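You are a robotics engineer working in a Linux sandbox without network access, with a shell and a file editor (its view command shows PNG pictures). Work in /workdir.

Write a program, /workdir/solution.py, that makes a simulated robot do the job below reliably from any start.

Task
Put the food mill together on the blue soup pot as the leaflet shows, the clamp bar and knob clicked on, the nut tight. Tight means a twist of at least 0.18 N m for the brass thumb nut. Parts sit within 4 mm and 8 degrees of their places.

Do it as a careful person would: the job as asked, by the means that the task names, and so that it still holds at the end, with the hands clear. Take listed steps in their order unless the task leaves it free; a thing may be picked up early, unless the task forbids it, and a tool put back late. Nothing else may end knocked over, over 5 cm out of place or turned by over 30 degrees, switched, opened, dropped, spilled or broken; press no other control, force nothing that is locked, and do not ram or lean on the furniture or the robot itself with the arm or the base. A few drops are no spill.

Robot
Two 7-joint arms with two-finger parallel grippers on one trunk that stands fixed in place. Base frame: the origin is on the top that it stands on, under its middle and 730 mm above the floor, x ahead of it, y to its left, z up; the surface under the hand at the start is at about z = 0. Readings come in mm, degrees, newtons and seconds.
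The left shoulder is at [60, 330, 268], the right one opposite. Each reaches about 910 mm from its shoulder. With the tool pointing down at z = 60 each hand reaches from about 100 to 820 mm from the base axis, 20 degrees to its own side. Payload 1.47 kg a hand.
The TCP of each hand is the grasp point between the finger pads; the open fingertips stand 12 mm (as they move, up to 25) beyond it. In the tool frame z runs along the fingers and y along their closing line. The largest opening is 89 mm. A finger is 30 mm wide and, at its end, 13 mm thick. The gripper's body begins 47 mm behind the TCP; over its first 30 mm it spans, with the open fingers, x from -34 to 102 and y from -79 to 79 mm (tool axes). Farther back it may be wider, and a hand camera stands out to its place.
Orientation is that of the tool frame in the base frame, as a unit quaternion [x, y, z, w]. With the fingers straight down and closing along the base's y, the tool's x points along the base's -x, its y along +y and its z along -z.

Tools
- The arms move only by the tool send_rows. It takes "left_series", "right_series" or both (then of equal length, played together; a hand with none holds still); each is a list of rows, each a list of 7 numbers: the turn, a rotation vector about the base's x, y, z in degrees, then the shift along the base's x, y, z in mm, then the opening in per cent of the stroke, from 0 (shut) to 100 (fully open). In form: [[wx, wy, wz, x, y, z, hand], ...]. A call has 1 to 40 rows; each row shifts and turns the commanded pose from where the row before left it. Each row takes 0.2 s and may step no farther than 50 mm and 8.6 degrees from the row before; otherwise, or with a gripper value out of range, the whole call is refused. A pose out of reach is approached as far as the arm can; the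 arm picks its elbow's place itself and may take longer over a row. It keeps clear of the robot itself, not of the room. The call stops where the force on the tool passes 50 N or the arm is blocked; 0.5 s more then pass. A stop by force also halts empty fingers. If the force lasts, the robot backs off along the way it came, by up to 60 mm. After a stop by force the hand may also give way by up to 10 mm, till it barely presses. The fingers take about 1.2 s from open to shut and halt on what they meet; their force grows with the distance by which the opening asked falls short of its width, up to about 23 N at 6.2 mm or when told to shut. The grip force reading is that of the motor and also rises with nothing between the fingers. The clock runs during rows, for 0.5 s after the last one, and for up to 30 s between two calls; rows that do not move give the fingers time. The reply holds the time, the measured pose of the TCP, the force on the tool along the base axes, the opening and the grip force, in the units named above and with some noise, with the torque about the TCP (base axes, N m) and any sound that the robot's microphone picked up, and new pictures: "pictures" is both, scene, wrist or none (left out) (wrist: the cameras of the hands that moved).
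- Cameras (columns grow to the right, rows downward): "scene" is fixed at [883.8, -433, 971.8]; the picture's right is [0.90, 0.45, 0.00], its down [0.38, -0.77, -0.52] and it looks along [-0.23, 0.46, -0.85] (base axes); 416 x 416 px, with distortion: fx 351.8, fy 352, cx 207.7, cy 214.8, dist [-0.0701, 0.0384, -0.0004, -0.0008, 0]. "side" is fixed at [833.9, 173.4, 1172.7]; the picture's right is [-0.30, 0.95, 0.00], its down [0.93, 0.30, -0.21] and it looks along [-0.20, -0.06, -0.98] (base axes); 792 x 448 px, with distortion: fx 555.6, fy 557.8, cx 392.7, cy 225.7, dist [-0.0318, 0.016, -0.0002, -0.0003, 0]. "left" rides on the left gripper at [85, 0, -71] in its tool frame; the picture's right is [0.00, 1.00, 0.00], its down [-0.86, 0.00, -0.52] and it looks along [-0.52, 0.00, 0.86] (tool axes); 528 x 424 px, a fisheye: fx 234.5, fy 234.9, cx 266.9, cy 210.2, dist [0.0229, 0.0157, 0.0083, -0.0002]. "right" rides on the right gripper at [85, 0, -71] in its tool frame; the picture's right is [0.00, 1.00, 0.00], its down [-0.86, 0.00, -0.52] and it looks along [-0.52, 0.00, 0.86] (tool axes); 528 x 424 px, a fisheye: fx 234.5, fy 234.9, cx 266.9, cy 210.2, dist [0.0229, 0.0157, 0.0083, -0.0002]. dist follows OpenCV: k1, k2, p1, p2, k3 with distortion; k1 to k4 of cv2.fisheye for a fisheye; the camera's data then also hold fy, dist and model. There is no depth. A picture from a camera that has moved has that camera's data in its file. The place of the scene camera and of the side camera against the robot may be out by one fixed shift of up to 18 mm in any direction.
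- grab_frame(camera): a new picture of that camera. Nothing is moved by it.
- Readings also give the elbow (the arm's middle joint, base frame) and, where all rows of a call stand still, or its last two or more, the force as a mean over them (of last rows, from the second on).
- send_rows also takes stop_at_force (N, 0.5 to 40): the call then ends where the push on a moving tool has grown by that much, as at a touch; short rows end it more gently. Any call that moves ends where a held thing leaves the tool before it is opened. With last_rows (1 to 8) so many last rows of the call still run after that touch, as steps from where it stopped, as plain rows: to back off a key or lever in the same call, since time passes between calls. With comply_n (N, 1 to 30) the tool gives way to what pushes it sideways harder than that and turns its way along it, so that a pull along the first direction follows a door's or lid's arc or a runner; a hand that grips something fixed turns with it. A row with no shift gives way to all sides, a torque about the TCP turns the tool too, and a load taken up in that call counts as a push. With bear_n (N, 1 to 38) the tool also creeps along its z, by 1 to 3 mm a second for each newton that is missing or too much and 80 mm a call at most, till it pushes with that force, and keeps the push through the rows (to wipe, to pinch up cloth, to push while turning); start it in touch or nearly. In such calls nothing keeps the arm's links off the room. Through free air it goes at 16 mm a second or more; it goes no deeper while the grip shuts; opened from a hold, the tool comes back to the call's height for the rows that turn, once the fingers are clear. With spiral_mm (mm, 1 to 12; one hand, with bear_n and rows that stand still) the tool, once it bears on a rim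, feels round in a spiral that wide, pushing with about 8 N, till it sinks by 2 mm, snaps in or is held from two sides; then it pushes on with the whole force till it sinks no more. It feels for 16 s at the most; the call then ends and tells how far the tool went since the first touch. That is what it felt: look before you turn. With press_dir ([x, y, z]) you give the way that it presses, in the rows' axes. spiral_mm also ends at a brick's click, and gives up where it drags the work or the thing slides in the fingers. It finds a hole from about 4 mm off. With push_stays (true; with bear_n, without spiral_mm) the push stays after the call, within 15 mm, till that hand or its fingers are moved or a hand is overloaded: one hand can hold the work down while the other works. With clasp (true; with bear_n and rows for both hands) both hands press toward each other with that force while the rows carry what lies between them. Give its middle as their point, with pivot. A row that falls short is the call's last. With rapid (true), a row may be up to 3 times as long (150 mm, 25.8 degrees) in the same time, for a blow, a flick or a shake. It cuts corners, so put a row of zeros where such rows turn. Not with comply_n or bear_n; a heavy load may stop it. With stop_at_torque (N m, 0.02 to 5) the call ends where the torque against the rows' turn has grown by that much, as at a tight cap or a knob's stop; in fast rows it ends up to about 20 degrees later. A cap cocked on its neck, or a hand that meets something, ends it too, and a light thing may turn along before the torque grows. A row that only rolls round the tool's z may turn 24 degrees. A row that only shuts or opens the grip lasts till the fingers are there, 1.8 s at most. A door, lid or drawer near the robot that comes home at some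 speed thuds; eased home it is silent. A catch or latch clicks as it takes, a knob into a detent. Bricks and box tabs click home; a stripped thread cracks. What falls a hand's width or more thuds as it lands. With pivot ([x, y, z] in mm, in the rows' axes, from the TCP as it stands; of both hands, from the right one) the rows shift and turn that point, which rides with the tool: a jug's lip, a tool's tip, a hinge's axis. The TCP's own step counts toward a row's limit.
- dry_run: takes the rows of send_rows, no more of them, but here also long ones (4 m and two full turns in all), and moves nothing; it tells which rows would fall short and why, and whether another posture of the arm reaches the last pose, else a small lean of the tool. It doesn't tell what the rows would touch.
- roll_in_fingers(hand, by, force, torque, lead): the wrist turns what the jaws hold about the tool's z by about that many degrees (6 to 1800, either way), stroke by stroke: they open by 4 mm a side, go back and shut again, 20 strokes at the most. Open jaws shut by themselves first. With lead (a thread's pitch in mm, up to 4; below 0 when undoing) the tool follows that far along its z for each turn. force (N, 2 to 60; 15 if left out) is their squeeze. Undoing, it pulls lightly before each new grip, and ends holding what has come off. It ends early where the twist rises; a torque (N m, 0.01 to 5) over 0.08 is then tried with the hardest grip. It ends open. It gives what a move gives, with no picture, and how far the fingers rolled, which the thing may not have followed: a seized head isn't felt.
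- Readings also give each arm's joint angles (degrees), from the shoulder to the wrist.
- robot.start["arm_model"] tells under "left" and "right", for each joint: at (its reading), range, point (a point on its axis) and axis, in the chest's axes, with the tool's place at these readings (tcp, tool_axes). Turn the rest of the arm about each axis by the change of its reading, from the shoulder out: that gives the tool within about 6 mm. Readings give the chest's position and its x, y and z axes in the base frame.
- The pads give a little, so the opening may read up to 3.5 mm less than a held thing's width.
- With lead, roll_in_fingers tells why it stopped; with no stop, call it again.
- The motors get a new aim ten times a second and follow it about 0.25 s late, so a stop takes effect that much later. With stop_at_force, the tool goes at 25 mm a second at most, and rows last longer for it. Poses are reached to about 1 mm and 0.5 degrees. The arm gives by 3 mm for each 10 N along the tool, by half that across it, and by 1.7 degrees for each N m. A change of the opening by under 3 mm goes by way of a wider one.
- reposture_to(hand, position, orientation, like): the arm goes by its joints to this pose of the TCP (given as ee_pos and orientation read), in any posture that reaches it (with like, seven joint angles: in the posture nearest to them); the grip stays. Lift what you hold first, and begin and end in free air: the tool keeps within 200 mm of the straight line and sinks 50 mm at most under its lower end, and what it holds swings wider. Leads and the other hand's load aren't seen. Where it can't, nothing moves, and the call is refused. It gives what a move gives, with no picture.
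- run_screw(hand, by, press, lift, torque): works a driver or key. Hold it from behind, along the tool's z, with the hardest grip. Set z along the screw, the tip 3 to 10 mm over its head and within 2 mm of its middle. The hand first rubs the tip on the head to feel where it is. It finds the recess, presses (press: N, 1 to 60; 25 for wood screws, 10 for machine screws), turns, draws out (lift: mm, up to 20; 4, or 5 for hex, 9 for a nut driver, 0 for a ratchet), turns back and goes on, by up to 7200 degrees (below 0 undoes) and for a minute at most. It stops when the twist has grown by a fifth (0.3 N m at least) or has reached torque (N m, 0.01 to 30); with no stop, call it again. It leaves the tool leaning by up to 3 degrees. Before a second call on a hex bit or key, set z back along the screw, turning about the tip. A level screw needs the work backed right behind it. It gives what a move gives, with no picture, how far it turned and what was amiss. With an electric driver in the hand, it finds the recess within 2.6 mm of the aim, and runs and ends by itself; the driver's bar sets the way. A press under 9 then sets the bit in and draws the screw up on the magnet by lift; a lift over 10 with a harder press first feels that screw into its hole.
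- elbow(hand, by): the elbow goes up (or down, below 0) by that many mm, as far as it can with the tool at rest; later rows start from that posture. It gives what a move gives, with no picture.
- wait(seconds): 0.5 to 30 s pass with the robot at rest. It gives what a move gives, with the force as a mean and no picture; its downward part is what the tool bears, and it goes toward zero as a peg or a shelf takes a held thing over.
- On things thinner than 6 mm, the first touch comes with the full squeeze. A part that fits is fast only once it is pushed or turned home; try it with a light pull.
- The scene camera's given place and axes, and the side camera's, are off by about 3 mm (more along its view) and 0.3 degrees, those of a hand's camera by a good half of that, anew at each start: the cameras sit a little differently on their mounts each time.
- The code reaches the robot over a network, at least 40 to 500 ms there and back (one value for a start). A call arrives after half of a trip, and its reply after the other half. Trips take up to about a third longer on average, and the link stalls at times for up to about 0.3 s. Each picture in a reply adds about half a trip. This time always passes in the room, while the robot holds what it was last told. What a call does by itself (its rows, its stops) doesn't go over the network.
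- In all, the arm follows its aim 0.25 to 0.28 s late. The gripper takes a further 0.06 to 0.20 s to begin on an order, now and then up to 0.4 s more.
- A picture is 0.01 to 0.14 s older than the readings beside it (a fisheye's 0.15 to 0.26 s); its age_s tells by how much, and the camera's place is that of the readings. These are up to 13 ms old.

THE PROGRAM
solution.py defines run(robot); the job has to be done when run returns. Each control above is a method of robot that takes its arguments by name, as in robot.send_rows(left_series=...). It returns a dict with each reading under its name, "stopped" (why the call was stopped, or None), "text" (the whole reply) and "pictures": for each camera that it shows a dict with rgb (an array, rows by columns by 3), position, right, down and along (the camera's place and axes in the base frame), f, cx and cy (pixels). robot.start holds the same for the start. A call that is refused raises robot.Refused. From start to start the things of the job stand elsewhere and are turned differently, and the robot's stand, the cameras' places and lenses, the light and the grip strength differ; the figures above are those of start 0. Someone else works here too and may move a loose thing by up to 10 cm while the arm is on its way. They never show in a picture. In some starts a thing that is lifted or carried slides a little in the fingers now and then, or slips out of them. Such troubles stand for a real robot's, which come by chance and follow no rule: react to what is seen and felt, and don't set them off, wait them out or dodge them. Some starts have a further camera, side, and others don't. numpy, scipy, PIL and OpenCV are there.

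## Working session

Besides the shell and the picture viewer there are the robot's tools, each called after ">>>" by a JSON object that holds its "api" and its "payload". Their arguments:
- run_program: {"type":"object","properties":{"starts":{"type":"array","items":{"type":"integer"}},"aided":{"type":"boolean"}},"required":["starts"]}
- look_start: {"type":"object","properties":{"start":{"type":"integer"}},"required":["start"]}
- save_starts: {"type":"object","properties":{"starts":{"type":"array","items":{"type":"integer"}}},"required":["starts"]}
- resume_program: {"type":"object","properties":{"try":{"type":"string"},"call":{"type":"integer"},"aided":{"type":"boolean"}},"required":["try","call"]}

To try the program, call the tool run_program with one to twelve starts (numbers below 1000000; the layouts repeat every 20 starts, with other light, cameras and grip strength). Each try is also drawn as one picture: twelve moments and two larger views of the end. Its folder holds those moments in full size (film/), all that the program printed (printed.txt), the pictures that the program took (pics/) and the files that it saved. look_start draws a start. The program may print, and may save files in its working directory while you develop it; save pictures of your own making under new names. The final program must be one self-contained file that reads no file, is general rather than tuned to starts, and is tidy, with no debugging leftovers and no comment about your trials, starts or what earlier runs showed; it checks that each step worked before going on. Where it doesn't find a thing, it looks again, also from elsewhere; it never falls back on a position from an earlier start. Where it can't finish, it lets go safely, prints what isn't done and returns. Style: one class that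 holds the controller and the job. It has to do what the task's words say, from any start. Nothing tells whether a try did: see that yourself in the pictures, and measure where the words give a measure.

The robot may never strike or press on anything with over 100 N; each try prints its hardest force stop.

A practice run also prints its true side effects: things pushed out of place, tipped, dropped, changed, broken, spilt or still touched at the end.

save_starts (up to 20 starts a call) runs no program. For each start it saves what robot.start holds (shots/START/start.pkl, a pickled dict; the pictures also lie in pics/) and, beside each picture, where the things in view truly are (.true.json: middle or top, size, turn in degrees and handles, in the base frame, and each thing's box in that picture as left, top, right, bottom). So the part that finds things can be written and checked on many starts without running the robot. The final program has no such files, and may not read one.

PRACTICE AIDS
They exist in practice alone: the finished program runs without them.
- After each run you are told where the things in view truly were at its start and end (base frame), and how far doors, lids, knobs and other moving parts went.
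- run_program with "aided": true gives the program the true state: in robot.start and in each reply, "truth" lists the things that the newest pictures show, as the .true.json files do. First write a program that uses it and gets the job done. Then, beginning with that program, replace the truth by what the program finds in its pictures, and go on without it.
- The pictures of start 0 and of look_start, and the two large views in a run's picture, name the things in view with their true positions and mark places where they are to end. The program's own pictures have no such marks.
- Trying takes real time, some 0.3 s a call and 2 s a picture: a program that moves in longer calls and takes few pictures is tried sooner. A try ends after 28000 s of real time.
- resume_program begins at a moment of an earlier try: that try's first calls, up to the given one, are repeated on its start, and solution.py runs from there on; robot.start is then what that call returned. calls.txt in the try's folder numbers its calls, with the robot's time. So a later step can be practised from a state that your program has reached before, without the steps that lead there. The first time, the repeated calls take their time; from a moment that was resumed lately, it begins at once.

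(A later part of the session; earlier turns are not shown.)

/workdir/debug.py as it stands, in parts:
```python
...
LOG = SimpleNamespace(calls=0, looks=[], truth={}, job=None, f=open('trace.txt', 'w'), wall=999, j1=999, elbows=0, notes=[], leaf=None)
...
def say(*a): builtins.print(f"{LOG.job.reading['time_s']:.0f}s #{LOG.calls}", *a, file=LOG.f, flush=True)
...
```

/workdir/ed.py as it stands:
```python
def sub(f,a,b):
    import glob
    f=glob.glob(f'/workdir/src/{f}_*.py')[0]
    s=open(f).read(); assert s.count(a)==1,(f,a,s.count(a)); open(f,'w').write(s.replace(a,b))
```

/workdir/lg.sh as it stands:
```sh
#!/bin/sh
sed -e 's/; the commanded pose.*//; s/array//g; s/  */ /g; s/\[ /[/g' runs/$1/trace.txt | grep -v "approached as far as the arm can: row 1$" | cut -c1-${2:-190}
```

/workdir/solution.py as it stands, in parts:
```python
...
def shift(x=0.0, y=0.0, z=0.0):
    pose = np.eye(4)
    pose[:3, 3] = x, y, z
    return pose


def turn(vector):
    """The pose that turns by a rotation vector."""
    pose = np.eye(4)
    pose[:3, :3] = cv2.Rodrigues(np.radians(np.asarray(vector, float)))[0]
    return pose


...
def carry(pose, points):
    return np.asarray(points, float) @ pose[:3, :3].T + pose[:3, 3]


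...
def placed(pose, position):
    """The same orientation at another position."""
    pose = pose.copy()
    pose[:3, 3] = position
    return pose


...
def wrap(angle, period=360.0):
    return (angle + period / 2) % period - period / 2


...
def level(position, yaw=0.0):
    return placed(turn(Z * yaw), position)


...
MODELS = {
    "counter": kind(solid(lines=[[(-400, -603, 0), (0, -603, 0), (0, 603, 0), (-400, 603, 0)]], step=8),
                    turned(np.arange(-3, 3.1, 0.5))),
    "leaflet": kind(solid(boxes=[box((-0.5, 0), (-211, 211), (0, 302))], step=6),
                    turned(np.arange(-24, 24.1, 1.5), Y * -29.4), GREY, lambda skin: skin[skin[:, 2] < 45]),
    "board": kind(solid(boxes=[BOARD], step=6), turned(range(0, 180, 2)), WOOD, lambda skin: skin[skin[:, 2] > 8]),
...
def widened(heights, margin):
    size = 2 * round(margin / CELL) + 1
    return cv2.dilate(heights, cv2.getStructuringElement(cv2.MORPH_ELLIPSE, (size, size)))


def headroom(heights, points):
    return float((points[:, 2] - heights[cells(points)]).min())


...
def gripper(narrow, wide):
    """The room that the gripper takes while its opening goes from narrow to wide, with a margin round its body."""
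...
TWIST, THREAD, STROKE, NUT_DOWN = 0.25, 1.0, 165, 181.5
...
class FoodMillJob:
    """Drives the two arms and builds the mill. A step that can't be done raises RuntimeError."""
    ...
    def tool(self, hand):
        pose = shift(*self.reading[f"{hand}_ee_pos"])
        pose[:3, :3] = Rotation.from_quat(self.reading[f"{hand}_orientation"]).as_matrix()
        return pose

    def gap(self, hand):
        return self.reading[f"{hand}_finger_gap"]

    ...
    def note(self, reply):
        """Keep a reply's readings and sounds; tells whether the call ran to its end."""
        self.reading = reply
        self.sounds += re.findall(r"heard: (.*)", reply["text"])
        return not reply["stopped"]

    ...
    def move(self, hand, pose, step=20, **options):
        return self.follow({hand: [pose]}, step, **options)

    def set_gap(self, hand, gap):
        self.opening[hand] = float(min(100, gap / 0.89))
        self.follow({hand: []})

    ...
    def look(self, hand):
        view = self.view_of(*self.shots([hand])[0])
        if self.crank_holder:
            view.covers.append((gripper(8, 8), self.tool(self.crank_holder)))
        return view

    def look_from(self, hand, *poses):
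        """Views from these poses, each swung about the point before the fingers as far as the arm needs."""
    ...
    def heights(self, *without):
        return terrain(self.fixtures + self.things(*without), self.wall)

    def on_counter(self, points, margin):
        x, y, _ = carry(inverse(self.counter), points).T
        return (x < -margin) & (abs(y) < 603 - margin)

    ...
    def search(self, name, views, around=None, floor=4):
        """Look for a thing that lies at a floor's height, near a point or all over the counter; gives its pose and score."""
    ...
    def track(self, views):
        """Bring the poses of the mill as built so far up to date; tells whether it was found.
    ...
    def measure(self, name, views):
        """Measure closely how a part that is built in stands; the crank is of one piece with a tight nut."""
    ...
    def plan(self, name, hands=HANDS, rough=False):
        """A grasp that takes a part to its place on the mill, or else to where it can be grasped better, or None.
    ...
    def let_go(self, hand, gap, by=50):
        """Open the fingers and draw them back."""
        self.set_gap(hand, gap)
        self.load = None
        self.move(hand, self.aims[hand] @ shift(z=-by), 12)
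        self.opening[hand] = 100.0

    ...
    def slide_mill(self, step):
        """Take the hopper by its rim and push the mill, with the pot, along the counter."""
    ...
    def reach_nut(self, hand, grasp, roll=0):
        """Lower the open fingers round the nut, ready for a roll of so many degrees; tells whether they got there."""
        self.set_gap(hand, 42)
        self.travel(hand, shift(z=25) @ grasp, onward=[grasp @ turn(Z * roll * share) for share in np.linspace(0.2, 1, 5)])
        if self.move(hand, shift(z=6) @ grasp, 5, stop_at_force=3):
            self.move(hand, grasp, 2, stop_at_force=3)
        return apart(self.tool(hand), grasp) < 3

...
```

```bash
cd /workdir && for r in 017_start3 017_start8 018_start1 022_start2 022_start6 023_start11 023_start17 024_start17 027_start14 023_start12 023_start13 022_start19 023_start15 017_start4 024_start6 026_start13 028_start15 024_start16 019_start10 023_start14 022_start7 018_start5 018_start18 017_start0 024_start12; do echo "== $r"; ./lg.sh $r 175 | tac | awk '/HOLD/{f=1} f{print} f&&/APPROACH nut/{exit}' | tac | grep -E "guarded|lower|HOLD|heard"; done
```

```text
== 017_start3
572s #305 guarded False left [-0.4 -0.1 2.8] F [-0.1, 1.0, 0.9] part [483.8 -33.6 184.2] y180.0 t0.8
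572s #305 lower True [483.8 -33.6 184.2] y180.0 t0.8 aim [484.3 -33.8 185.4] y180.0 t0.5
612s #328 HOLD left 6.0 gap 7.9 [6. 4. 9. 142. 104. 62. 34.]
== 017_start8
456s #253 guarded True left [-1.6 1.7 1.1] F [0.3, 0.7, -0.5] None
480s #267 guarded False left [-0.2 -0.2 3.9] F [-0.4, -0.1, 0.6] part [458. 93.5 184.6] y164.7 t0.7
480s #267 lower True [458. 93.5 184.6] y164.7 t0.7 aim [458.1 93.7 184.7] y165.0 t0.7
506s #282 HOLD right 6.0 gap 8.1 [36. 12. -18. 132. 98. 70. 38.]
== 018_start1
521s #296 lower True [526.6 -3.3 183.7] y119.9 t1.2 aim [526.7 -3.8 185.8] y120.0 t0.9
551s #314 HOLD left 6.0 gap 8.1 [-18. 8. 28. 138. 102. 59. 34.]
== 022_start2
562s #284 guarded False left [1. -0.2 6.7] F [-0.5, -0.2, 0.4] part [500.1 -72.4 188. ] y134.9 t0.2
564s #286 guarded False left [-0.3 -0.6 2.6] F [-0.2, 0.5, 0.0] part [498.4 -73.2 183.9] y135.3 t0.7
564s #286 lower True [498.4 -73.2 183.9] y135.3 t0.7 aim [499.3 -72.4 185.3] y135.0 t0.2
597s #304 HOLD True left 6.0 gap 8.1 [7. 7. 15. 139. 113. 56. 32.]
== 022_start6
525s #246 guarded False left [-0.1 -0.3 2.3] F [0.2, -0.5, -0.2] part [673.2 -32.6 184.2] y150.1 t0.4
525s #246 lower True [673.2 -32.6 184.2] y150.1 t0.4 aim [673.2 -32.3 185.9] y150.0 t0.7
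560s #264 HOLD True left 9.3 gap 7.7 [7. 28. 4. 108. 97. 60. 45.]
== 023_start11
764s #340 guarded False left [-0.3 0.5 3.9] F [0.8, 0.2, 0.9] part [565.5 71.5 184.9] y75.2 t1.0
764s #340 lower True [565.5 71.5 184.9] y75.2 t1.0 aim [565.8 71. 185. ] y75.0 t1.0
786s #351 HOLD True right 6.0 gap 7.9 [49. 19. -34. 127. 113. 66. 40.]
== 023_start17
506s #246 guarded False left [-0.2 -0.1 4.2] F [-0.4, 0.5, -0.1] part [585.1 -76.5 185.2] y165.3 t0.4
506s #246 lower True [585.1 -76.5 185.2] y165.3 t0.4 aim [585.3 -76.4 185. ] y165.0 t0.5
538s #263 HOLD True left 6.0 gap 8.1 [19. 44. -12. 85. 82. 90. 51.]
== 024_start17
507s #246 guarded False left [-0.4 -0.6 3.8] F [0.4, 0.2, -0.2] part [584.5 -77.3 184.8] y150.0 t0.6
507s #246 lower True [584.5 -77.3 184.8] y150.0 t0.6 aim [585. -76.8 185. ] y150.0 t0.5
543s #264 HOLD True left 6.0 gap 8.1 [18. 49. -14. 76. 80. 96. 53.]
== 027_start14
447s #242 guarded False left [-0.2 0. 3.1] F [0.4, -0.5, -0.1] part [609.7 61.5 184.1] y164.9 t0.5
447s #242 lower True [609.7 61.5 184.1] y164.9 t0.5 aim [609.9 61.5 185. ] y165.0 t0.4
469s #256 HOLD True right 6.2 gap 8.2 [10. 49. -4. 75. 75. 90. 55.]
== 023_start12
582s #256 guarded False left [0.3 0.1 3.5] F [0.6, 0.8, 0.6] part [463.6 53.5 184.5] y134.7 t0.6
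582s #256 lower True [463.6 53.5 184.5] y134.7 t0.6 aim [463.3 53.5 185. ] y135.0 t0.7
614s #273 HOLD True right 6.0 gap 8.0 [48. 1. -28. 146. 112. 59. 32.]
== 023_start13
458s #248 guarded False left [-0.2 0. 3.1] F [0.4, -0.7, 0.0] part [445. 54.5 184.1] y164.8 t0.4
458s #248 lower True [445. 54.5 184.1] y164.8 t0.4 aim [445.4 54.4 185. ] y165.0 t0.3
479s #261 HOLD True right 6.0 gap 8.1 [17. 22. -6. 118. 77. 85. 40.]
== 022_start19
488s #253 guarded False left [0.5 -0. 7.4] F [-1.3, 0.7, 1.0] part [509. 31.6 188.5] y-134.9 t0.2
491s #255 guarded False left [-0.7 0.3 3.1] F [-0.3, -0.1, 1.1] part [507.1 31.3 184.2] y-135.2 t0.3
491s #255 lower True [507.1 31.3 184.2] y-135.2 t0.3 aim [508.6 31.6 185.1] y-135.0 t0.3
512s #267 HOLD True left 6.0 gap 8.0 [16. 5. -12. 142. 98. 68. 35.]
== 023_start15
486s #238 guarded False left [0.3 -0.4 4.6] F [0.9, 0.0, -4.9] part [446.2 10.1 185.6] y164.9 t0.3
486s #238 lower True [446.2 10.1 185.6] y164.9 t0.3 aim [445.9 10.4 185. ] y165.0 t0.4
518s #257 HOLD True left 6.0 gap 8.2 [-3. 31. 8. 104. 58. 94. 42.]
== 017_start4
480s #325 guarded False left [-0.5 -0.3 5.9] F [0.1, 0.2, -0.8] part [515. -76. 186.7] y119.9 t0.4
480s #325 lower True [515. -76. 186.7] y119.9 t0.4 aim [515.4 -75.8 184.7] y120.0 t0.2
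498s #337 HOLD right 6.0 gap 8.0 [55. 39. 10. 90. -63. 106. -42.]
== 024_start6
537s #250 guarded False left [0.2 0. 3.6] F [0.0, -0.9, 1.3] part [672.6 -32.8 184.6] y150.0 t0.8
537s #250 lower True [672.6 -32.8 184.6] y150.0 t0.8 aim [672.5 -32.9 185. ] y150.0 t0.6
574s #269 HOLD True left 9.3 gap 7.6 [9. 32. 0. 103. 92. 66. 47.]
== 026_start13
728s #374 guarded False left [-0.5 -0.6 3.3] F [-0.2, -0.3, 0.9] part [446.4 54.7 184.3] y150.3 t0.3
728s #374 lower True [446.4 54.7 184.3] y150.3 t0.3 aim [446.9 55.4 185. ] y150.0 t0.1
749s #387 HOLD True right 6.0 gap 7.9 [19. 22. -9. 118. 78. 86. 40.]
== 028_start15
508s #254 guarded False left [0.2 -0.2 3.5] F [0.3, 1.2, -0.1] part [447.2 7.2 184.5] y164.9 t0.2
508s #254 lower True [447.2 7.2 184.5] y164.9 t0.2 aim [447.1 7.4 185. ] y165.0 t0.2
544s #274 HOLD True left 6.0 gap 8.2 [-10. 7. 14. 139. 84. 74. 35.]
== 024_start16
542s #257 guarded False left [-0.4 -0.2 6.1] F [0.0, -1.0, -0.1] part [503.7 56.3 187.1] y-75.2 t0.4
542s #257 lower True [503.7 56.3 187.1] y-75.2 t0.4 aim [504.1 56.6 185. ] y-75.0 t0.4
570s #271 HOLD True right 6.0 gap 8.3 [18. 12. -4. 132. 98. 67. 37.]
== 019_start10
433s #232 guarded False left [1.1 -0.1 7.1] F [0.9, -0.5, 0.0] part [630.5 -37.7 188.1] y150.0 t0.4
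436s #234 guarded False left [-0.7 -0.4 3.2] F [-0.1, 0.6, 0.4] part [628. -38.2 184.2] y150.0 t0.2
436s #234 lower True [628. -38.2 184.2] y150.0 t0.2 aim [629.3 -37.7 185. ] y150.0 t0.1
460s #247 HOLD left 6.4 gap 7.8 [5. 26. 7. 112. 95. 62. 43.]
== 023_start14
454s #247 guarded False left [0.3 -0.1 2.9] F [-0.4, 0.1, 0.3] part [609. 65.5 183.9] y179.9 t0.0
454s #247 lower True [609. 65.5 183.9] y179.9 t0.0 aim [608.6 65.7 185. ] y180.0 t0.1
477s #261 HOLD True right 6.8 gap 7.9 [9. 51. -1. 72. 73. 91. 56.]
== 022_start7
547s #299 guarded False left [0.1 -0.4 1.3] F [-0.6, -0.1, 0.8] part [443.5 126.2 184.1] y164.7 t0.5
547s #299 lower True [443.5 126.2 184.1] y164.7 t0.5 aim [443.3 126.6 186.7] y165.0 t0.4
567s #311 HOLD True right 6.0 gap 8.2 [30. 34. -13. 99. 77. 92. 45.]
== 018_start5
457s #258 guarded False left [0.1 -0.1 3.5] F [-0.3, 0.8, -0.4] part [442.7 10.2 184.6] y-180.0 t0.3
457s #258 lower True [442.7 10.2 184.6] y-180.0 t0.3 aim [442.7 10.5 185.1] y-180.0 t0.3
479s #271 HOLD right 6.0 gap 7.8 [24. 20. -20. 121. 76. 90. 37.]
== 018_start18
542s #290 guarded False left [-0.5 0.1 2.4] F [0.3, 1.9, 0.5] part [659.5 -38.2 184.3] y149.7 t0.9
542s #290 lower True [659.5 -38.2 184.3] y149.7 t0.9 aim [659.9 -38.4 185.9] y150.0 t0.8
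572s #308 HOLD left 7.8 gap 7.8 [1. 36. 9. 96. 83. 66. 50.]
== 017_start0
584s #336 guarded False left [0.2 0. 3.6] F [-0.1, 0.5, 0.1] part [456. 175.1 184.4] y164.6 t0.2
584s #336 lower True [456. 175.1 184.4] y164.6 t0.2 aim [455.9 175.1 184.8] y165.0 t0.1
623s #359 HOLD right 6.0 gap 8.0 [27. 14. 5. 128. 111. 56. 35.]
== 024_start12
572s #249 guarded False left [1.3 1.3 7.7] F [-0.4, 0.0, 0.4] part [467.4 56.2 188.7] y135.0 t0.3
575s #251 guarded False left [-1.3 -0.1 3.4] F [1.5, -1.2, -0.1] part [464.8 54.7 184.4] y135.0 t0.1
575s #251 lower True [464.8 54.7 184.4] y135.0 t0.1 aim [466.1 54.8 185. ] y135.0 t0.1
617s #271 HOLD True right 6.2 gap 8.1 [29. -3. -5. 149. 121. 54. 29.]
```

```bash
cd /workdir && for r in 017_start3 017_start8 018_start1 022_start2 022_start6 023_start11 023_start17 024_start17 027_start14 023_start12 023_start13 022_start19 023_start15 017_start4 024_start6 026_start13 028_start15 024_start16 019_start10 023_start14 022_start7 018_start5 018_start18 017_start0 024_start12; do echo "== $r $(./lg.sh $r 175 | tac | awk '/crank is on/{f=1} f{print} f&&/APPROACH crank/{exit}' | tac | grep -E "guarded|heard" | tail -2 | cut -d' ' -f3- | cut -c1-110 | tr '\n' ' ') | $(./lg.sh $r | grep turn_nut | sed 's/.*720//; s/holder F \[[^,]*,[^,]*,//; s/None//' | tr -d '\n')"; done; grep -h "stopped:" runs/0[12]*/trace.txt | cut -d' ' -f3- | cut -c1-120 | sed 's/[0-9.]\+/N/g' | sort | uniq -c | sort -rn | head
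```

```text
== 017_start3 guarded False left [-0.2 0.4 4.1] F [0.1, 0.3, 1.6] part [485.2 -32.3 164. ] y98.8 t0.7  |    0.5]   0.1]   5.6] 11.0  4.9] 21.0  4.5]
== 017_start8 guarded True left [0.1 3. 0.6] F [-0.1, -0.8, -0.6] part [458.1 97. 180.3] y-88.7 t1.1 guarded False left [0.5 -0.6 2.8] F [-0.1, 0.7, 0.0] part [458.3 93.6 162.9] y-88.2 t1.0  |    -0.1]   0.4]   5.8] 11.0  5.6] 11.0  5.2]
== 018_start1 guarded False left [0. -0.2 3.5] F [-0.9, 0.1, 1.5] None guarded False left [0.1 -0.3 13.9] F [-0.7, 0.3, -0.1] part [526.8 -2.1 174.3] y106.8 t0.1  |    0.1]   -0.5]   5.7] 11.0  5.1] 11.0  4.8]
== 022_start2 guarded False left [1.1 -0. 3.2] F [-0.2, 0.6, 0.4] None  |    -0.2]   -0.2]   4.8] 53.0  5.5] 2.0  4.2]
== 022_start6 guarded False left [1.3 0.3 11.3] F [-1.4, 0.7, -1.2] part [672.6 -31.5 171.2] y118.8 t0.6 guarded False left [-0.3 -0.4 3.3] F [0.3, 0.6, 0.4] part [671.3 -32.3 164.1] y119.3 t0.6  |    -0.6]   0.2] 643.0  5.6] 68.0  5.9] 11.0  6.0]
== 023_start11 guarded False left [0.5 0.1 3.8] F [0.4, 0.3, 0.0] part [566.6 69.9 163.9] y-104.2 t0.8  |    0.1]   -0.6] 694.0  4.7] 11.0  5.6]
== 023_start17 guarded False left [0.2 0. 3.6] F [-0.2, -0.6, 0.6] part [584.2 -75.7 163.6] y75.3 t0.4  |    0.5]   -0.3]   3.9] 12.0  4.8] 11.0  4.5]
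== 024_start17 guarded False left [-0.3 -1. 3.1] F [0.6, 0.3, 0.1] part [583.5 -77. 163.1] y74.9 t0.4  |    0.5]   -0.3] 700.0  4.4] 2.0  4.3]
== 027_start14 guarded False left [0.5 0.5 4.2] F [-0.5, 0.2, 1.1] part [610.7 62.2 164.2] y-74.4 t0.8  |    0.3]   0.9]   2.6] 11.0  4.0] 12.0  2.2]
== 023_start12 guarded False left [0.5 -0.7 16.3] F [0.6, -0.1, -0.4] part [464.4 53.3 176.4] y-106.3 t1.2 guarded False left [0.8 0.3 2.9] F [-0.9, 0.4, 0.1] part [464.1 54.9 163.1] y-106.3 t1.3  |    -0.1]   0.2]   5.5] 58.0  5.2] 2.0  5.3]
== 023_start13 guarded False left [-0.2 -0.1 2.6] F [0.0, 1.4, 0.1] part [445.1 54.1 162.6] y-72.7 t0.4  |    -0.3]   0.1] 677.0  5.6] 8.0  6.0]
== 022_start19 guarded False left [-0.2 -0.7 3.9] F [0.7, 0.6, 0.2] part [508.9 31.2 163.9] y105.8 t1.1  |    0.8]   -0.9]   5.4] 67.0  4.8] 11.0  4.1]
== 023_start15 guarded False left [-0.4 0. 4.2] F [0.0, -0.3, -0.2] part [445.7 10.1 164.2] y59.7 t0.3  |    1.0]   0.2]   6.2] 10.0  5.8] 22.0  6.3]
== 017_start4 guarded False left [0.3 -0.2 4. ] F [0.5, 0.2, 0.6] part [514.8 -74.8 163.8] y123.9 t0.7  |    -0.5]   0.3]   5.3] 46.0  6.3] 113.0  4.9] 11.0  5.0]
== 024_start6 guarded False left [-0.5 -0.4 16.5] F [-0.8, 0.9, 0.7] part [670.1 -32.8 176.6] y120.0 t0.3 guarded False left [0.1 -0.1 3.7] F [-0.6, -0.1, 0.2] part [671.4 -32.4 163.7] y120.0 t0.3  |    1.1]   0.3]   4.6] 38.0  4.0] 21.0  4.4]
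== 026_start13 guarded False left [0.3 0.1 8.4] F [-0.2, 0.2, 0.9] part [447.4 54.7 188. ] y-73.3 t0.3 guarded False left [0.3 0.2 5. ] F [-0.2, -0.4, 0.8] part [446.4 55.6 165. ] y-73.6 t0.2  |    -0.6]   -0.6]   4.7] 73.0  4.3] 2.0  4.6]
== 028_start15 guarded False left [0.5 -0.1 16.3] F [-0.9, 0.0, 0.3] part [447.7 7.2 176.3] y90.2 t0.4 guarded False left [-0.1 -0.7 4.3] F [-1.3, -0.2, 0.6] part [447. 7.7 164.3] y90.2 t0.8  |    -0.7]   -0.9]   5.4] 82.0  5.3] 23.0  5.3]
== 024_start16 guarded False left [-0.1 -0.2 2.6] F [0.5, -0.2, 0.0] part [504. 56.5 163.1] y-91.8 t0.5  |    -0.8]   0.4]   5.0] 68.0  5.6] 21.0  5.4]
== 019_start10  |    0.3]   0.1]   4.4] 163.0  4.6] 52.0  4.2]
== 023_start14 guarded False left [-0.2 0. 3.9] F [0.7, 0.3, 0.9] part [608.3 65.4 163.9] y-71.3 t0.1  |    0.3]   -0.2]   5.5] 172.0  5.6] 22.0  4.9]
== 022_start7 guarded True left [0.9 0.6 2.4] F [-0.8, 0.1, 2.9] None guarded False left [0.8 1.2 2.6] F [-0.5, 0.4, -0.9] part [444.2 126. 163.7] y-61.0 t0.4  |    0.2]   0.7]   4.4] 73.0  4.8] 2.0  4.2]
== 018_start5 guarded False left [-0.1 0.3 3.7] F [-0.4, 0.3, 0.4] part [443.2 10.9 163.7] y-74.0 t0.7  |    -0.1]   -0.3]   4.8] 39.0  4.8] 22.0  4.9]
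== 018_start18 guarded False left [0.2 0.6 3.3] F [0.5, 0.9, 0.2] part [660.4 -36.7 163.4] y94.9 t0.4  |    0.4]   -0.5]   4.3] 89.0  4.6] 1.0  4.9]
== 017_start0 guarded False left [-0. -0.5 5. ] F [-0.7, 0.4, 0.2] part [456.2 174.9 164.6] y-93.0 t0.6  |    0.3]   0.3]   5.7] 188.0  5.6] 1.0  4.7]
== 024_start12 guarded False left [1.4 1. 3.4] F [0.2, 0.4, -0.4] part [467.6 55.8 163.2] y-105.1 t0.4  |    0.4]   0.3]   6.3] 48.0  4.5] 47.0  5.2]
      9    ! stopped: the twist at the wrist rose to the torque asked for
      4 roll N ['time_s: N', 'fingers rolled: N', 'strokes: N', 'stopped: the twist at the wrist rose to the torque 
      3 roll N p-N c-p+N n-p+N ctN ptN [-N, -N, N] ['fingers rolled: N', 'strokes: N', 'stopped: the twist at the
      2    ! stopped: it turns too hard, or the strokes slip, at about N N m
      1 roll back pN c-p+N n-p+N ctN ptN ['fingers rolled: -N', 'strokes: N', 'stopped: the twist at the wrist rose to the 
      1 roll N p-N c-p+N n-p+N ctN ptN [-N, N, N] ['fingers rolled: N', 'strokes: N', 'stopped: it turns too hard
      1 roll N p-N c-p+N n-p+N ctN ptN [-N, N, -N] ['fingers rolled: N', 'strokes: N', 'stopped: it turns too har
```

```bash
cd /workdir && cat > exp9.py <<'E'

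def rel():
    t = LOG.truth
    return f"p{t['paddle']['yaw']:.0f} c-p{wrap(t['crank']['yaw']-t['paddle']['yaw']):+.0f} n-p{wrap(t['nut']['yaw']-t['paddle']['yaw']):+.0f} nz{t['nut']['centre'][2]} {t['nut']['foot_top_z']} cz{t['crank']['centre'][2]} {t['crank']['foot_top_z']} ct{t['crank']['tilt']} pt{t['paddle']['tilt']} nt{t['nut']['tilt']}"
def X_(s, *a):
    s.look(s._h); say('EXP', *a, rel(), 'hF', s.reading[s.crank_holder + '_wrist_force'], 'F', s.reading[s._h + '_wrist_force'])
def sweep(s, hand, d, n, lim):
    s.note(s.robot.send_rows(**{hand + '_series': [[0, 0, -d, 0, 0, 0, 0]] * n}, stop_at_torque=lim))
    r, tq = s.reading['stopped'], s.reading[hand + '_ft_torque'][2]
    s.aims[hand] = s.tool(hand)
    X_(s, 'sweep', d, n, lim, tq, bool(r))
    return r
def pull(s, hand):
    a = s.tool(hand)
    free = s.move(hand, shift(z=3) @ a, 1, stop_at_force=2.5)
    X_(s, 'pull', 'free' if free else 'HELD', f'{(s.tool(hand) - a)[2, 3]:.1f}')
    if free: s.move(hand, shift(z=-1) @ a, 1, stop_at_force=2)
    else: s.move(hand, a, 1)
    return not free
def roll(s, hand, by, tq=0.3):
    s.note(s.robot.roll_in_fingers(hand=hand, by=by, force=15, torque=tq, lead=math.copysign(1, by))); s.aims[hand] = s.tool(hand)
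    txt = [l for l in s.reading['text'].split('\n') if not l.startswith(('left_', 'right_', 'chest', 'time'))]
    X_(s, 'roll', by, txt)
    return 'twist' in ' '.join(txt) or 'too hard' in ' '.join(txt)
def sd(s, plan):
    hand = s._h = plan.turner
    over = placed(plan.twist, carry(s.poses['nut'], Z * 73))
    s.opening[hand] = 100.0
    views = s.look_from(hand, over @ turn(Z * 80), over); s.track(views); s.measure('nut', views)
    top = placed(plan.twist, carry(s.poses['nut'], Z * 28))
    for k in range(4):
        s.reach_nut(hand, top, 165); X_(s, 'CYCLE', k)
        if k in (0, 2):
            s.set_gap(hand, 0); X_(s, 'shut')
            for i in range(6):
                if pull(s, hand): break
                s.move(hand, s.aims[hand] @ turn(Z * 12), 12); X_(s, 'turned')
            s.let_go(hand, 42, 25); s.reach_nut(hand, top, 165)
        n = 0
        for i in range(6):
            n += roll(s, hand, 720)
            s.let_go(hand, 42, 25); s.reach_nut(hand, shift(z=-2 * min(i + 1, 3)) @ top, 165)
            if n == 2: break
        for lim in (0.07, 0.1, 0.13, 0.16):
            s.set_gap(hand, 36); s.set_gap(hand, 0)
            if not sweep(s, hand, -0.5, 24, lim): break
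        if k == 3: break
        s.let_go(hand, 42, 25); s.reach_nut(hand, shift(z=-6) @ top @ turn(Z * 120), -165)
        roll(s, hand, -1500, 0.5)
        s.let_go(hand, 42, 25); s.reach_nut(hand, shift(z=-2) @ top @ turn(Z * 120), -165)
        roll(s, hand, -900, 0.5)
        s.set_gap(hand, 0)
        s.move(hand, shift(z=2) @ s.tool(hand), 1, stop_at_force=3); X_(s, 'lifted')
        s.move(hand, shift(z=-8) @ s.tool(hand), 1 if k else 2.5, stop_at_force=(10, 1, 3)[k]); X_(s, 'lowered')
        s.let_go(hand, 42, 25)
    s.let_go(hand, 42, 25)
    raise RuntimeError('experiment over')
FoodMillJob.screw_down = sd
E
cat src/*.py debug.py exp9.py > solution.py; python3 -c "import ast;ast.parse(open('solution.py').read())"
```

```text
(no output)
```

>>> {"api": "run_program", "payload": {"starts": [17], "aided": true}}

```text
start 17: the program ran to its end; ended at 2110 s after 614 calls; force stops 0; side effects: none; picture: runs/029_start17/film.png
truly, at the start (base frame, mm): enamel soup pot middle [583.0, -75.0, 45.0], turned 6.0 degrees; mill hopper middle [551.0, -495.0, 44.0], turned -93.0 degrees; sieve disc middle [468.0, 126.0, 22.0], turned -114.0 degrees; mill paddle middle [427.0, 278.0, 65.0], turned -89.0 degrees; coil spring middle [706.0, -478.0, 15.0], turned 41.0 degrees; crank arm middle [685.0, 142.0, 24.0], turned -4.0 degrees; clamp bar middle [603.0, 341.0, 25.0], turned -34.0 degrees; brass thumb nut middle [371.0, -122.0, 8.0], turned -128.0 degrees; crank knob middle [684.0, 52.0, 19.0], turned -106.0 degrees; leaflet middle [225.0, -2.0, 133.0], turned 90.0 degrees; beech board middle [519.0, -367.0, 5.0], turned 87.0 degrees; beech board middle [547.0, 265.0, 15.0], turned 98.0 degrees
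truly, at the end (base frame, mm): enamel soup pot middle [582.0, -76.0, 45.0], turned 5.0 degrees; mill hopper middle [541.0, -59.0, 105.0], turned 158.0 degrees; sieve disc middle [579.0, -74.0, 87.0], turned -118.0 degrees; mill paddle middle [579.0, -75.0, 133.0], turned 63.0 degrees; coil spring middle [579.0, -76.0, 124.0], turned 28.0 degrees; crank arm middle [590.0, -47.0, 180.0], turned 69.0 degrees; clamp bar middle [579.0, -74.0, 147.0], turned -22.0 degrees; brass thumb nut middle [579.0, -75.0, 187.0], turned 119.0 degrees; crank knob middle [684.0, 52.0, 19.0], turned -106.0 degrees; beech board middle [519.0, -367.0, 5.0], turned 87.0 degrees; beech board middle [547.0, 265.0, 15.0], turned 98.0 degrees
Stopped: experiment over. Not done: putting the knob on, tightening the nut, setting the mill true.
```

```bash
cd /workdir; ./lg.sh 029_start17 260 | grep -E "EXP|heard|HOLD" | sed "s/'fingers rolled/'r/; s/the twist at the wrist rose to the torque asked for/TWIST/; s/EXP //"
```

```text
383s #179 ! heard: snap
541s #262 HOLD True left 6.0 gap 7.9 [21. 44. -16. 85. 84. 91. 51.]
566s #276 CYCLE 0 p74 c-p+0 n-p+153 nz193.0 [185.0, 201.0] cz178.0 [160.0, 196.0] ct4 pt0 nt0 hF [0.1, -0.1, 0.2] F [0.1, -0.2, 0.5]
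569s #278 shut p74 c-p+0 n-p+153 nz193.0 [185.0, 202.0] cz178.0 [160.0, 196.0] ct4 pt0 nt0 hF [0.2, 0.2, -0.3] F [-0.3, 0.3, 0.0]
572s #280 pull HELD 0.0 p74 c-p+0 n-p+153 nz194.0 [185.0, 202.0] cz178.0 [160.0, 196.0] ct4 pt0 nt0 hF [-2.2, -0.1, -0.7] F [0.4, -0.1, 0.0]
633s #289 roll 720 ['r: 720.0', 'strokes: 6'] p73 c-p+0 n-p+157 nz191.0 [183.0, 199.0] cz178.0 [160.0, 196.0] ct4 pt0 nt0 hF [0.2, -0.7, 0.2] F [0.0, -1.7, 0.0]
693s #297 roll 720 ['r: 720.0', 'strokes: 6'] p72 c-p+1 n-p+160 nz190.0 [181.0, 198.0] cz178.0 [160.0, 196.0] ct4 pt0 nt0 hF [-0.6, -0.3, 1.1] F [-0.3, -0.1, -0.1]
770s #305 roll 720 ['r: 707.0', 'strokes: 8', 'stopped: TWIST'] p61 c-p+7 n-p+154 nz188.0 [179.0, 196.0] cz179.0 [164.0, 195.0] ct1 pt1 nt1 hF [0.0, -0.6, 4.9] F [0.1, -0.6, -0.1]
796s #313 roll 720 ['r: 52.0', 'strokes: 2', 'stopped: TWIST'] p57 c-p+8 n-p+154 nz188.0 [179.0, 196.0] cz179.0 [163.0, 196.0] ct2 pt1 nt1 hF [0.1, -0.8, 4.7] F [-0.1, 0.0, -0.3]
809s #323 sweep -0.5 24 0.07 -0.02 True p60 c-p+7 n-p+154 nz188.0 [179.0, 196.0] cz180.0 [164.0, 195.0] ct1 pt1 nt1 hF [-0.5, -0.5, 0.8] F [-0.7, 1.2, -1.4]
821s #327 sweep -0.5 24 0.1 -0.05 False p61 c-p+7 n-p+164 nz188.0 [179.0, 196.0] cz180.0 [164.0, 195.0] ct1 pt1 nt1 hF [0.3, -0.2, 1.9] F [-1.8, 2.6, 0.8]
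905s #338 roll -1500 ['r: -1020.0', 'strokes: 6'] p75 c-p-5 n-p+92 nz190.0 [182.0, 198.0] cz180.0 [164.0, 195.0] ct1 pt0 nt0 hF [1.1, 0.5, 0.2] F [-0.8, -0.3, -0.9]
994s #353 roll -900 ['r: -900.0', 'strokes: 6'] p76 c-p-5 n-p-101 nz193.0 [185.0, 201.0] cz180.0 [164.0, 195.0] ct1 pt0 nt0 hF [0.0, 0.3, 0.2] F [-0.7, -0.7, 0.0]
999s #356 lifted p76 c-p-5 n-p-101 nz193.0 [185.0, 201.0] cz180.0 [164.0, 195.0] ct1 pt0 nt0 hF [0.7, 0.4, -0.3] F [-0.2, 0.7, -0.1]
1002s #358 lowered p76 c-p-5 n-p-101 nz193.0 [185.0, 201.0] cz180.0 [164.0, 195.0] ct1 pt1 nt1 hF [-0.3, -0.2, 0.6] F [-0.7, -0.4, 0.2]
1014s #366 CYCLE 1 p76 c-p-6 n-p-101 nz193.0 [185.0, 201.0] cz180.0 [164.0, 195.0] ct1 pt0 nt0 hF [-0.7, -0.3, 0.3] F [-0.1, -0.7, 0.2]
1066s #368 roll 720 ['r: 720.0', 'strokes: 6'] p65 c-p+5 n-p-86 nz191.0 [183.0, 199.0] cz180.0 [164.0, 195.0] ct1 pt0 nt0 hF [-0.1, -0.4, -0.4] F [0.3, 0.0, 0.0]
1127s #376 roll 720 ['r: 720.0', 'strokes: 6'] p64 c-p+5 n-p-81 nz189.0 [181.0, 197.0] cz180.0 [164.0, 195.0] ct1 pt0 nt0 hF [0.2, 0.7, 0.6] F [-0.1, 0.9, -0.5]
1195s #384 roll 720 ['r: 548.0', 'strokes: 7', 'stopped: TWIST'] p61 c-p+5 n-p+55 nz187.0 [179.0, 196.0] cz180.0 [164.0, 195.0] ct1 pt1 nt1 hF [0.6, -1.0, -0.5] F [0.0, -0.6, -0.5]
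1218s #392 roll 720 ['r: 21.0', 'strokes: 2', 'stopped: TWIST'] p60 c-p+5 n-p+55 nz187.0 [179.0, 196.0] cz180.0 [164.0, 195.0] ct1 pt1 nt1 hF [0.7, 0.0, -0.8] F [0.4, 0.3, -0.5]
1232s #402 sweep -0.5 24 0.07 0.02 True p63 c-p+5 n-p+55 nz187.0 [179.0, 195.0] cz180.0 [165.0, 195.0] ct0 pt0 nt0 hF [0.2, -0.5, 1.2] F [-0.1, 0.6, 0.7]
1237s #406 sweep -0.5 24 0.1 0.05 True p63 c-p+5 n-p+56 nz187.0 [179.0, 195.0] cz180.0 [165.0, 195.0] ct0 pt0 nt0 hF [0.0, -0.9, -0.1] F [0.2, 0.7, -0.5]
1243s #410 sweep -0.5 24 0.13 -0.06 True p63 c-p+5 n-p+56 nz187.0 [179.0, 195.0] cz180.0 [165.0, 195.0] ct0 pt0 nt0 hF [-0.1, -0.4, 0.4] F [0.2, 0.9, -0.3]
1249s #414 sweep -0.5 24 0.16 -0.02 True p63 c-p+5 n-p+56 nz187.0 [179.0, 195.0] cz180.0 [165.0, 195.0] ct0 pt0 nt0 hF [0.8, -0.3, -0.3] F [-0.4, -0.2, -0.7]
1333s #425 roll -1500 ['r: -1020.0', 'strokes: 6'] p79 c-p-6 n-p-20 nz190.0 [182.0, 198.0] cz180.0 [165.0, 195.0] ct0 pt0 nt0 hF [-0.7, 0.5, 0.0] F [-0.2, -0.6, -0.7]
1423s #440 roll -900 ['r: -900.0', 'strokes: 6'] p79 c-p-6 n-p+156 nz192.0 [184.0, 200.0] cz180.0 [165.0, 195.0] ct0 pt0 nt0 hF [0.4, -0.1, -0.9] F [0.4, 0.0, -0.3]
1428s #443 lifted p78 c-p-5 n-p+157 nz192.0 [184.0, 201.0] cz180.0 [165.0, 195.0] ct0 pt0 nt0 hF [-0.4, 0.7, 0.3] F [-0.2, -0.5, 0.3]
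1430s #445 lowered p78 c-p-5 n-p+157 nz192.0 [184.0, 200.0] cz180.0 [165.0, 195.0] ct0 pt0 nt0 hF [0.7, -0.1, 0.0] F [-0.3, 0.3, 0.6]
1442s #453 CYCLE 2 p78 c-p-5 n-p+156 nz192.0 [184.0, 200.0] cz180.0 [165.0, 195.0] ct0 pt0 nt0 hF [0.9, 0.0, -0.5] F [-0.5, 0.1, 0.2]
1445s #455 shut p78 c-p-5 n-p+156 nz193.0 [184.0, 201.0] cz180.0 [165.0, 195.0] ct0 pt0 nt0 hF [0.4, 1.9, 0.4] F [0.5, -1.8, 0.2]
1448s #457 pull HELD 0.0 p78 c-p-5 n-p+157 nz193.0 [184.0, 201.0] cz180.0 [165.0, 195.0] ct0 pt0 nt0 hF [-0.2, 1.1, 0.2] F [0.6, -0.5, 0.1]
1509s #466 roll 720 ['r: 720.0', 'strokes: 6'] p66 c-p+6 n-p+176 nz191.0 [183.0, 199.0] cz180.0 [165.0, 195.0] ct0 pt0 nt0 hF [-0.1, -0.7, 0.3] F [0.4, -0.4, -0.5]
1570s #474 roll 720 ['r: 720.0', 'strokes: 6'] p65 c-p+6 n-p-180 nz189.0 [181.0, 197.0] cz180.0 [165.0, 195.0] ct0 pt0 nt0 hF [0.6, 1.0, 0.3] F [0.3, -0.2, -0.1]
1619s #482 roll 720 ['r: 439.0', 'strokes: 5', 'stopped: TWIST'] p61 c-p+7 n-p+65 nz187.0 [179.0, 195.0] cz180.0 [165.0, 195.0] ct0 pt0 nt0 hF [1.0, -0.1, 0.7] F [-0.6, -0.3, -0.3]
1645s #492 roll 720 ['r: 10.0', 'strokes: 2', 'stopped: TWIST'] p60 c-p+6 n-p+56 nz187.0 [179.0, 195.0] cz180.0 [165.0, 195.0] ct0 pt0 nt0 hF [1.8, 0.7, 0.3] F [0.1, 0.2, -0.1]
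1659s #502 sweep -0.5 24 0.07 0.0 True p62 c-p+6 n-p+56 nz187.0 [179.0, 195.0] cz180.0 [165.0, 195.0] ct0 pt0 nt0 hF [0.6, -0.4, -0.4] F [0.1, 0.8, -0.2]
1664s #506 sweep -0.5 24 0.1 0.04 True p62 c-p+6 n-p+57 nz187.0 [179.0, 195.0] cz180.0 [165.0, 195.0] ct0 pt0 nt0 hF [0.9, 0.7, 0.6] F [-0.5, -0.6, 0.6]
1670s #510 sweep -0.5 24 0.13 -0.03 True p62 c-p+6 n-p+57 nz187.0 [179.0, 195.0] cz180.0 [165.0, 195.0] ct0 pt0 nt0 hF [0.2, -0.3, -0.5] F [-1.0, 0.3, -0.1]
1676s #514 sweep -0.5 24 0.16 0.02 True p62 c-p+6 n-p+57 nz187.0 [179.0, 195.0] cz180.0 [165.0, 195.0] ct0 pt0 nt0 hF [0.4, 0.5, 1.1] F [0.0, 0.4, -0.8]
1760s #525 roll -1500 ['r: -1020.0', 'strokes: 6'] p80 c-p-6 n-p-20 nz190.0 [182.0, 198.0] cz180.0 [165.0, 195.0] ct0 pt0 nt0 hF [0.3, -0.3, 0.4] F [-0.4, -0.9, 0.6]
1849s #540 roll -900 ['r: -900.0', 'strokes: 6'] p80 c-p-6 n-p+159 nz192.0 [184.0, 201.0] cz180.0 [165.0, 195.0] ct0 pt0 nt0 hF [0.1, 0.6, -0.3] F [-0.3, 0.7, 0.3]
1854s #543 lifted p80 c-p-6 n-p+159 nz193.0 [184.0, 201.0] cz180.0 [165.0, 195.0] ct0 pt0 nt0 hF [1.1, -0.1, -0.6] F [-1.8, 0.4, 0.1]
1856s #545 lowered p80 c-p-6 n-p+158 nz193.0 [184.0, 201.0] cz180.0 [165.0, 195.0] ct0 pt0 nt0 hF [0.8, 0.3, -0.1] F [-0.5, -0.5, 0.3]
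1869s #553 CYCLE 3 p79 c-p-5 n-p+159 nz192.0 [184.0, 201.0] cz180.0 [165.0, 195.0] ct0 pt0 nt0 hF [-0.5, -0.7, -0.4] F [-0.3, 1.2, -0.2]
1922s #555 roll 720 ['r: 720.0', 'strokes: 6'] p67 c-p+6 n-p+175 nz191.0 [183.0, 199.0] cz180.0 [165.0, 195.0] ct0 pt0 nt0 hF [0.8, -0.1, -0.6] F [0.8, -0.2, -0.2]
1982s #563 roll 720 ['r: 720.0', 'strokes: 6'] p66 c-p+6 n-p+177 nz189.0 [181.0, 197.0] cz180.0 [165.0, 195.0] ct0 pt0 nt0 hF [0.2, -0.2, 0.4] F [0.0, 0.5, -0.9]
2031s #571 roll 720 ['r: 427.0', 'strokes: 5', 'stopped: TWIST'] p65 c-p+6 n-p+72 nz187.0 [179.0, 195.0] cz180.0 [165.0, 195.0] ct0 pt0 nt0 hF [-0.1, -0.4, -0.4] F [-0.6, 0.4, -0.2]
2057s #580 roll 720 ['r: 17.0', 'strokes: 2', 'stopped: TWIST'] p60 c-p+6 n-p+56 nz187.0 [179.0, 195.0] cz180.0 [165.0, 195.0] ct0 pt0 nt0 hF [2.1, -0.1, 0.0] F [-0.3, -0.5, 0.3]
2070s #590 sweep -0.5 24 0.07 -0.02 True p63 c-p+6 n-p+56 nz187.0 [179.0, 195.0] cz180.0 [165.0, 195.0] ct0 pt0 nt0 hF [-0.2, -0.2, 0.8] F [-1.0, 1.3, 0.5]
2076s #594 sweep -0.5 24 0.1 0.04 True p63 c-p+6 n-p+56 nz187.0 [179.0, 195.0] cz180.0 [165.0, 195.0] ct0 pt0 nt0 hF [-0.5, 0.4, -0.4] F [-0.9, -0.1, -0.1]
2082s #598 sweep -0.5 24 0.13 -0.04 True p63 c-p+6 n-p+56 nz187.0 [179.0, 195.0] cz180.0 [165.0, 195.0] ct0 pt0 nt0 hF [-0.2, -1.2, -0.2] F [-0.1, 0.5, 1.7]
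2087s #602 sweep -0.5 24 0.16 -0.03 True p63 c-p+6 n-p+57 nz187.0 [179.0, 195.0] cz180.0 [165.0, 195.0] ct0 pt0 nt0 hF [0.7, 0.2, -0.5] F [0.8, 1.0, -0.7]
```

```bash
cd /workdir && cp -r src old/src_029 && cat > e15.py <<'E'
from ed import sub
sub('e', 'TWIST, THREAD, STROKE, NUT_DOWN = 0.25, 1.0, 165, 181.5', 'TWIST, LEAST_TWIST, THREAD, STROKE, NUT_DOWN, FORK = 0.35, 0.25, 1.0, 165, 181.5, 12')
sub('e', 'view.covers.append((gripper(8, 8), self.tool(self.crank_holder)))', 'view.covers.append((gripper(FORK, FORK), self.tool(self.crank_holder)))')
sub('e', '''        """Take the crank's pin in one hand's fingers; tells whether it is held."""''',
'''        """Take the crank's pin between one hand's fingers; tells whether it is there.

        The fingers then ease off to a loose fork: the crank droops on its shaft, and the nut has to draw it level.
        """''')
sub('e', '''        self.crank_holder = hand
        return 4 < self.gap(hand) < 19
''', '''        self.crank_holder = hand
        if not 4 < self.gap(hand) < FORK:
            return False
        self.set_gap(hand, FORK)
        return True
''')
sub('e', '''        twist = None
        if self.reach_nut(hand, grasp, math.copysign(STROKE, by)):''', '''        rolled = None
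        if self.reach_nut(hand, grasp, math.copysign(STROKE, by)):''')
sub('e', '''            twist = self.reading["fingers rolled"] if "twist" in self.reading["text"] else None
        self.let_go(hand, 42, 25)
        return twist
''', '''            slipped_at = re.search(r"slip, at about (\\d+\\.\\d+)", self.reading["text"])
            if "twist at the wrist rose" in self.reading["text"]:
                rolled = self.reading["fingers rolled"]
            elif slipped_at and float(slipped_at[1]) >= LEAST_TWIST:
                rolled = 0
        self.let_go(hand, 42, 25)
        return rolled
''')
E
python3 e15.py; grep -h "too hard" runs/0[12]*/trace.txt | cut -c1-400; cat > exp10.py <<'E'

def rel():
    t = LOG.truth
    return f"p{t['paddle']['yaw']:.0f} c-p{wrap(t['crank']['yaw']-t['paddle']['yaw']):+.0f} n-p{wrap(t['nut']['yaw']-t['paddle']['yaw']):+.0f} nz{t['nut']['centre'][2]} cz{t['crank']['centre'][2]} ct{t['crank']['tilt']} pt{t['paddle']['tilt']} h{t['hopper']['yaw']}"
_tn = FoodMillJob.turn_nut
def tn(s, hand, grasp, by):
    say('EXP before', rel()); r = _tn(s, hand, grasp, by); return r
FoodMillJob.turn_nut = tn
_sd = FoodMillJob.screw_down
def sd(s, plan):
    r = _sd(s, plan); hand = plan.turner; say('EXP done', r, rel())
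    s.reach_nut(hand, placed(plan.twist, carry(s.poses['nut'], Z * 28)) @ turn(Z * 60), 0)
    for lim in (0.13, 0.16, 0.19, 0.22, 0.25):
        s.set_gap(hand, 36); s.set_gap(hand, 0)
        s.note(s.robot.send_rows(**{hand + '_series': [[0, 0, 0.5, 0, 0, 0, 0]] * 36}, stop_at_torque=lim))
        st, tq = s.reading['stopped'], s.reading[hand + '_ft_torque'][2]; s.aims[hand] = s.tool(hand)
        s.look(hand); say('EXP sweep', lim, bool(st), tq, rel())
        if not st: break
    s.let_go(hand, 42, 25)
    return _sd(s, plan)
FoodMillJob.screw_down = sd
_po = FoodMillJob.put_on
def po(s, name):
    if name == 'spring':
        s.pot_place = s.poses['pot']
        rest = s.heights(*s.built); wide = widened(rest, 10)
        skin = np.vstack([carry(s.poses[e], MODELS[e].skin) for e in s.built])
        for a in (60, 240, 150, 330, 0, 180):
            step = carry(turn(Z * a), X * 55)
            if s.on_counter(carry(s.pot_place, step), 100) and min(headroom(wide, skin + step * k) for k in (0.5, 1)) > -2:
                say('EXP slide', step); s.slide_mill(step); break
    _po(s, name)
FoodMillJob.put_on = po
E
cat src/*.py debug.py exp10.py > solution.py; python3 -c "import ast;ast.parse(open('solution.py').read())"
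```

```text
927s #404    ! stopped: it turns too hard, or the strokes slip, at about 0.45 N m
928s #405 roll 0.5 p-86 c-p+8 n-p+150 ct1 pt1 [-1.0, 0.4, -0.2] ['fingers rolled: 173.0', 'strokes: 4', 'stopped: it turns too hard, or the strokes slip, at about 0.45 N m']
986s #423    ! stopped: it turns too hard, or the strokes slip, at about 0.49 N m
986s #424 roll 0.7 p-87 c-p+9 n-p+151 ct1 pt1 [-1.3, 1.0, 1.1] ['fingers rolled: 183.0', 'strokes: 4', 'stopped: it turns too hard, or the strokes slip, at about 0.49 N m']
```

>>> {"api": "run_program", "payload": {"starts": [14,6], "aided": true}}

```text
start 14: the program ran to its end; ended at 1216 s after 564 calls; force stops 0; side effects: none; picture: runs/030_start14/film.png
truly, at the start (base frame, mm): enamel soup pot middle [608.0, 64.0, 45.0], turned 150.0 degrees; mill hopper middle [474.0, -348.0, 44.0], turned 94.0 degrees; sieve disc middle [426.0, 105.0, 13.0], turned -85.0 degrees; mill paddle middle [383.0, 479.0, 65.0], turned 117.0 degrees; coil spring middle [580.0, -154.0, 24.0], turned -84.0 degrees; crank arm middle [703.0, 277.0, 15.0], turned -110.0 degrees; clamp bar middle [562.0, 350.0, 25.0], turned 93.0 degrees; brass thumb nut middle [697.0, -330.0, 8.0], turned 74.0 degrees; crank knob middle [598.0, -309.0, 28.0], turned 80.0 degrees; leaflet middle [240.0, 19.0, 133.0], turned 92.0 degrees; beech board middle [512.0, -284.0, 5.0], turned 95.0 degrees; beech board middle [518.0, 348.0, 15.0], turned 93.0 degrees
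truly, at the end (base frame, mm): enamel soup pot middle [618.0, 75.0, 45.0], turned 150.0 degrees; mill hopper middle [658.0, 85.0, 105.0], turned 13.0 degrees; sieve disc middle [618.0, 77.0, 87.0], turned -94.0 degrees; mill paddle middle [617.0, 76.0, 133.0], turned -79.0 degrees; coil spring middle [617.0, 77.0, 124.0], turned -83.0 degrees; crank arm middle [626.0, 47.0, 180.0], turned -73.0 degrees; clamp bar middle [618.0, 76.0, 147.0], turned 12.0 degrees; brass thumb nut middle [617.0, 76.0, 187.0], turned -77.0 degrees; crank knob middle [635.0, 17.0, 189.0], turned 164.0 degrees; beech board middle [512.0, -284.0, 5.0], turned 95.0 degrees; beech board middle [518.0, 348.0, 15.0], turned 93.0 degrees
The nut is tight.
The food mill is put together.

start 6: the program ran to its end; ended at 1626 s after 661 calls; force stops 0; side effects: none; picture: runs/030_start6/film.png
truly, at the start (base frame, mm): enamel soup pot middle [669.0, -30.0, 45.0], turned -112.0 degrees; mill hopper middle [485.0, -350.0, 44.0], turned -90.0 degrees; sieve disc middle [467.0, 186.0, 22.0], turned 88.0 degrees; mill paddle middle [406.0, 387.0, 65.0], turned 76.0 degrees; coil spring middle [474.0, -140.0, 15.0], turned 61.0 degrees; crank arm middle [527.0, 37.0, 15.0], turned 75.0 degrees; clamp bar middle [579.0, 258.0, 25.0], turned 88.0 degrees; brass thumb nut middle [520.0, -41.0, 8.0], turned 50.0 degrees; crank knob middle [586.0, -164.0, 13.0], turned 14.0 degrees; beech board middle [534.0, 259.0, 15.0], turned 88.0 degrees; leaflet middle [236.0, -44.0, 133.0], turned 81.0 degrees; beech board middle [530.0, -340.0, 5.0], turned 90.0 degrees
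truly, at the end (base frame, mm): enamel soup pot middle [660.0, -18.0, 45.0], turned -110.0 degrees; mill hopper middle [623.0, -36.0, 105.0], turned -154.0 degrees; sieve disc middle [659.0, -18.0, 87.0], turned 90.0 degrees; mill paddle middle [660.0, -18.0, 133.0], turned 115.0 degrees; coil spring middle [661.0, -18.0, 124.0], turned 12.0 degrees; crank arm middle [645.0, 9.0, 180.0], turned 119.0 degrees; clamp bar middle [659.0, -18.0, 147.0], turned -154.0 degrees; brass thumb nut middle [660.0, -18.0, 187.0], turned -30.0 degrees; crank knob middle [630.0, 36.0, 189.0], turned -111.0 degrees; beech board middle [530.0, -340.0, 5.0], turned 90.0 degrees; beech board middle [534.0, 259.0, 15.0], turned 88.0 degrees
The nut is tight.
The food mill is put together.
```

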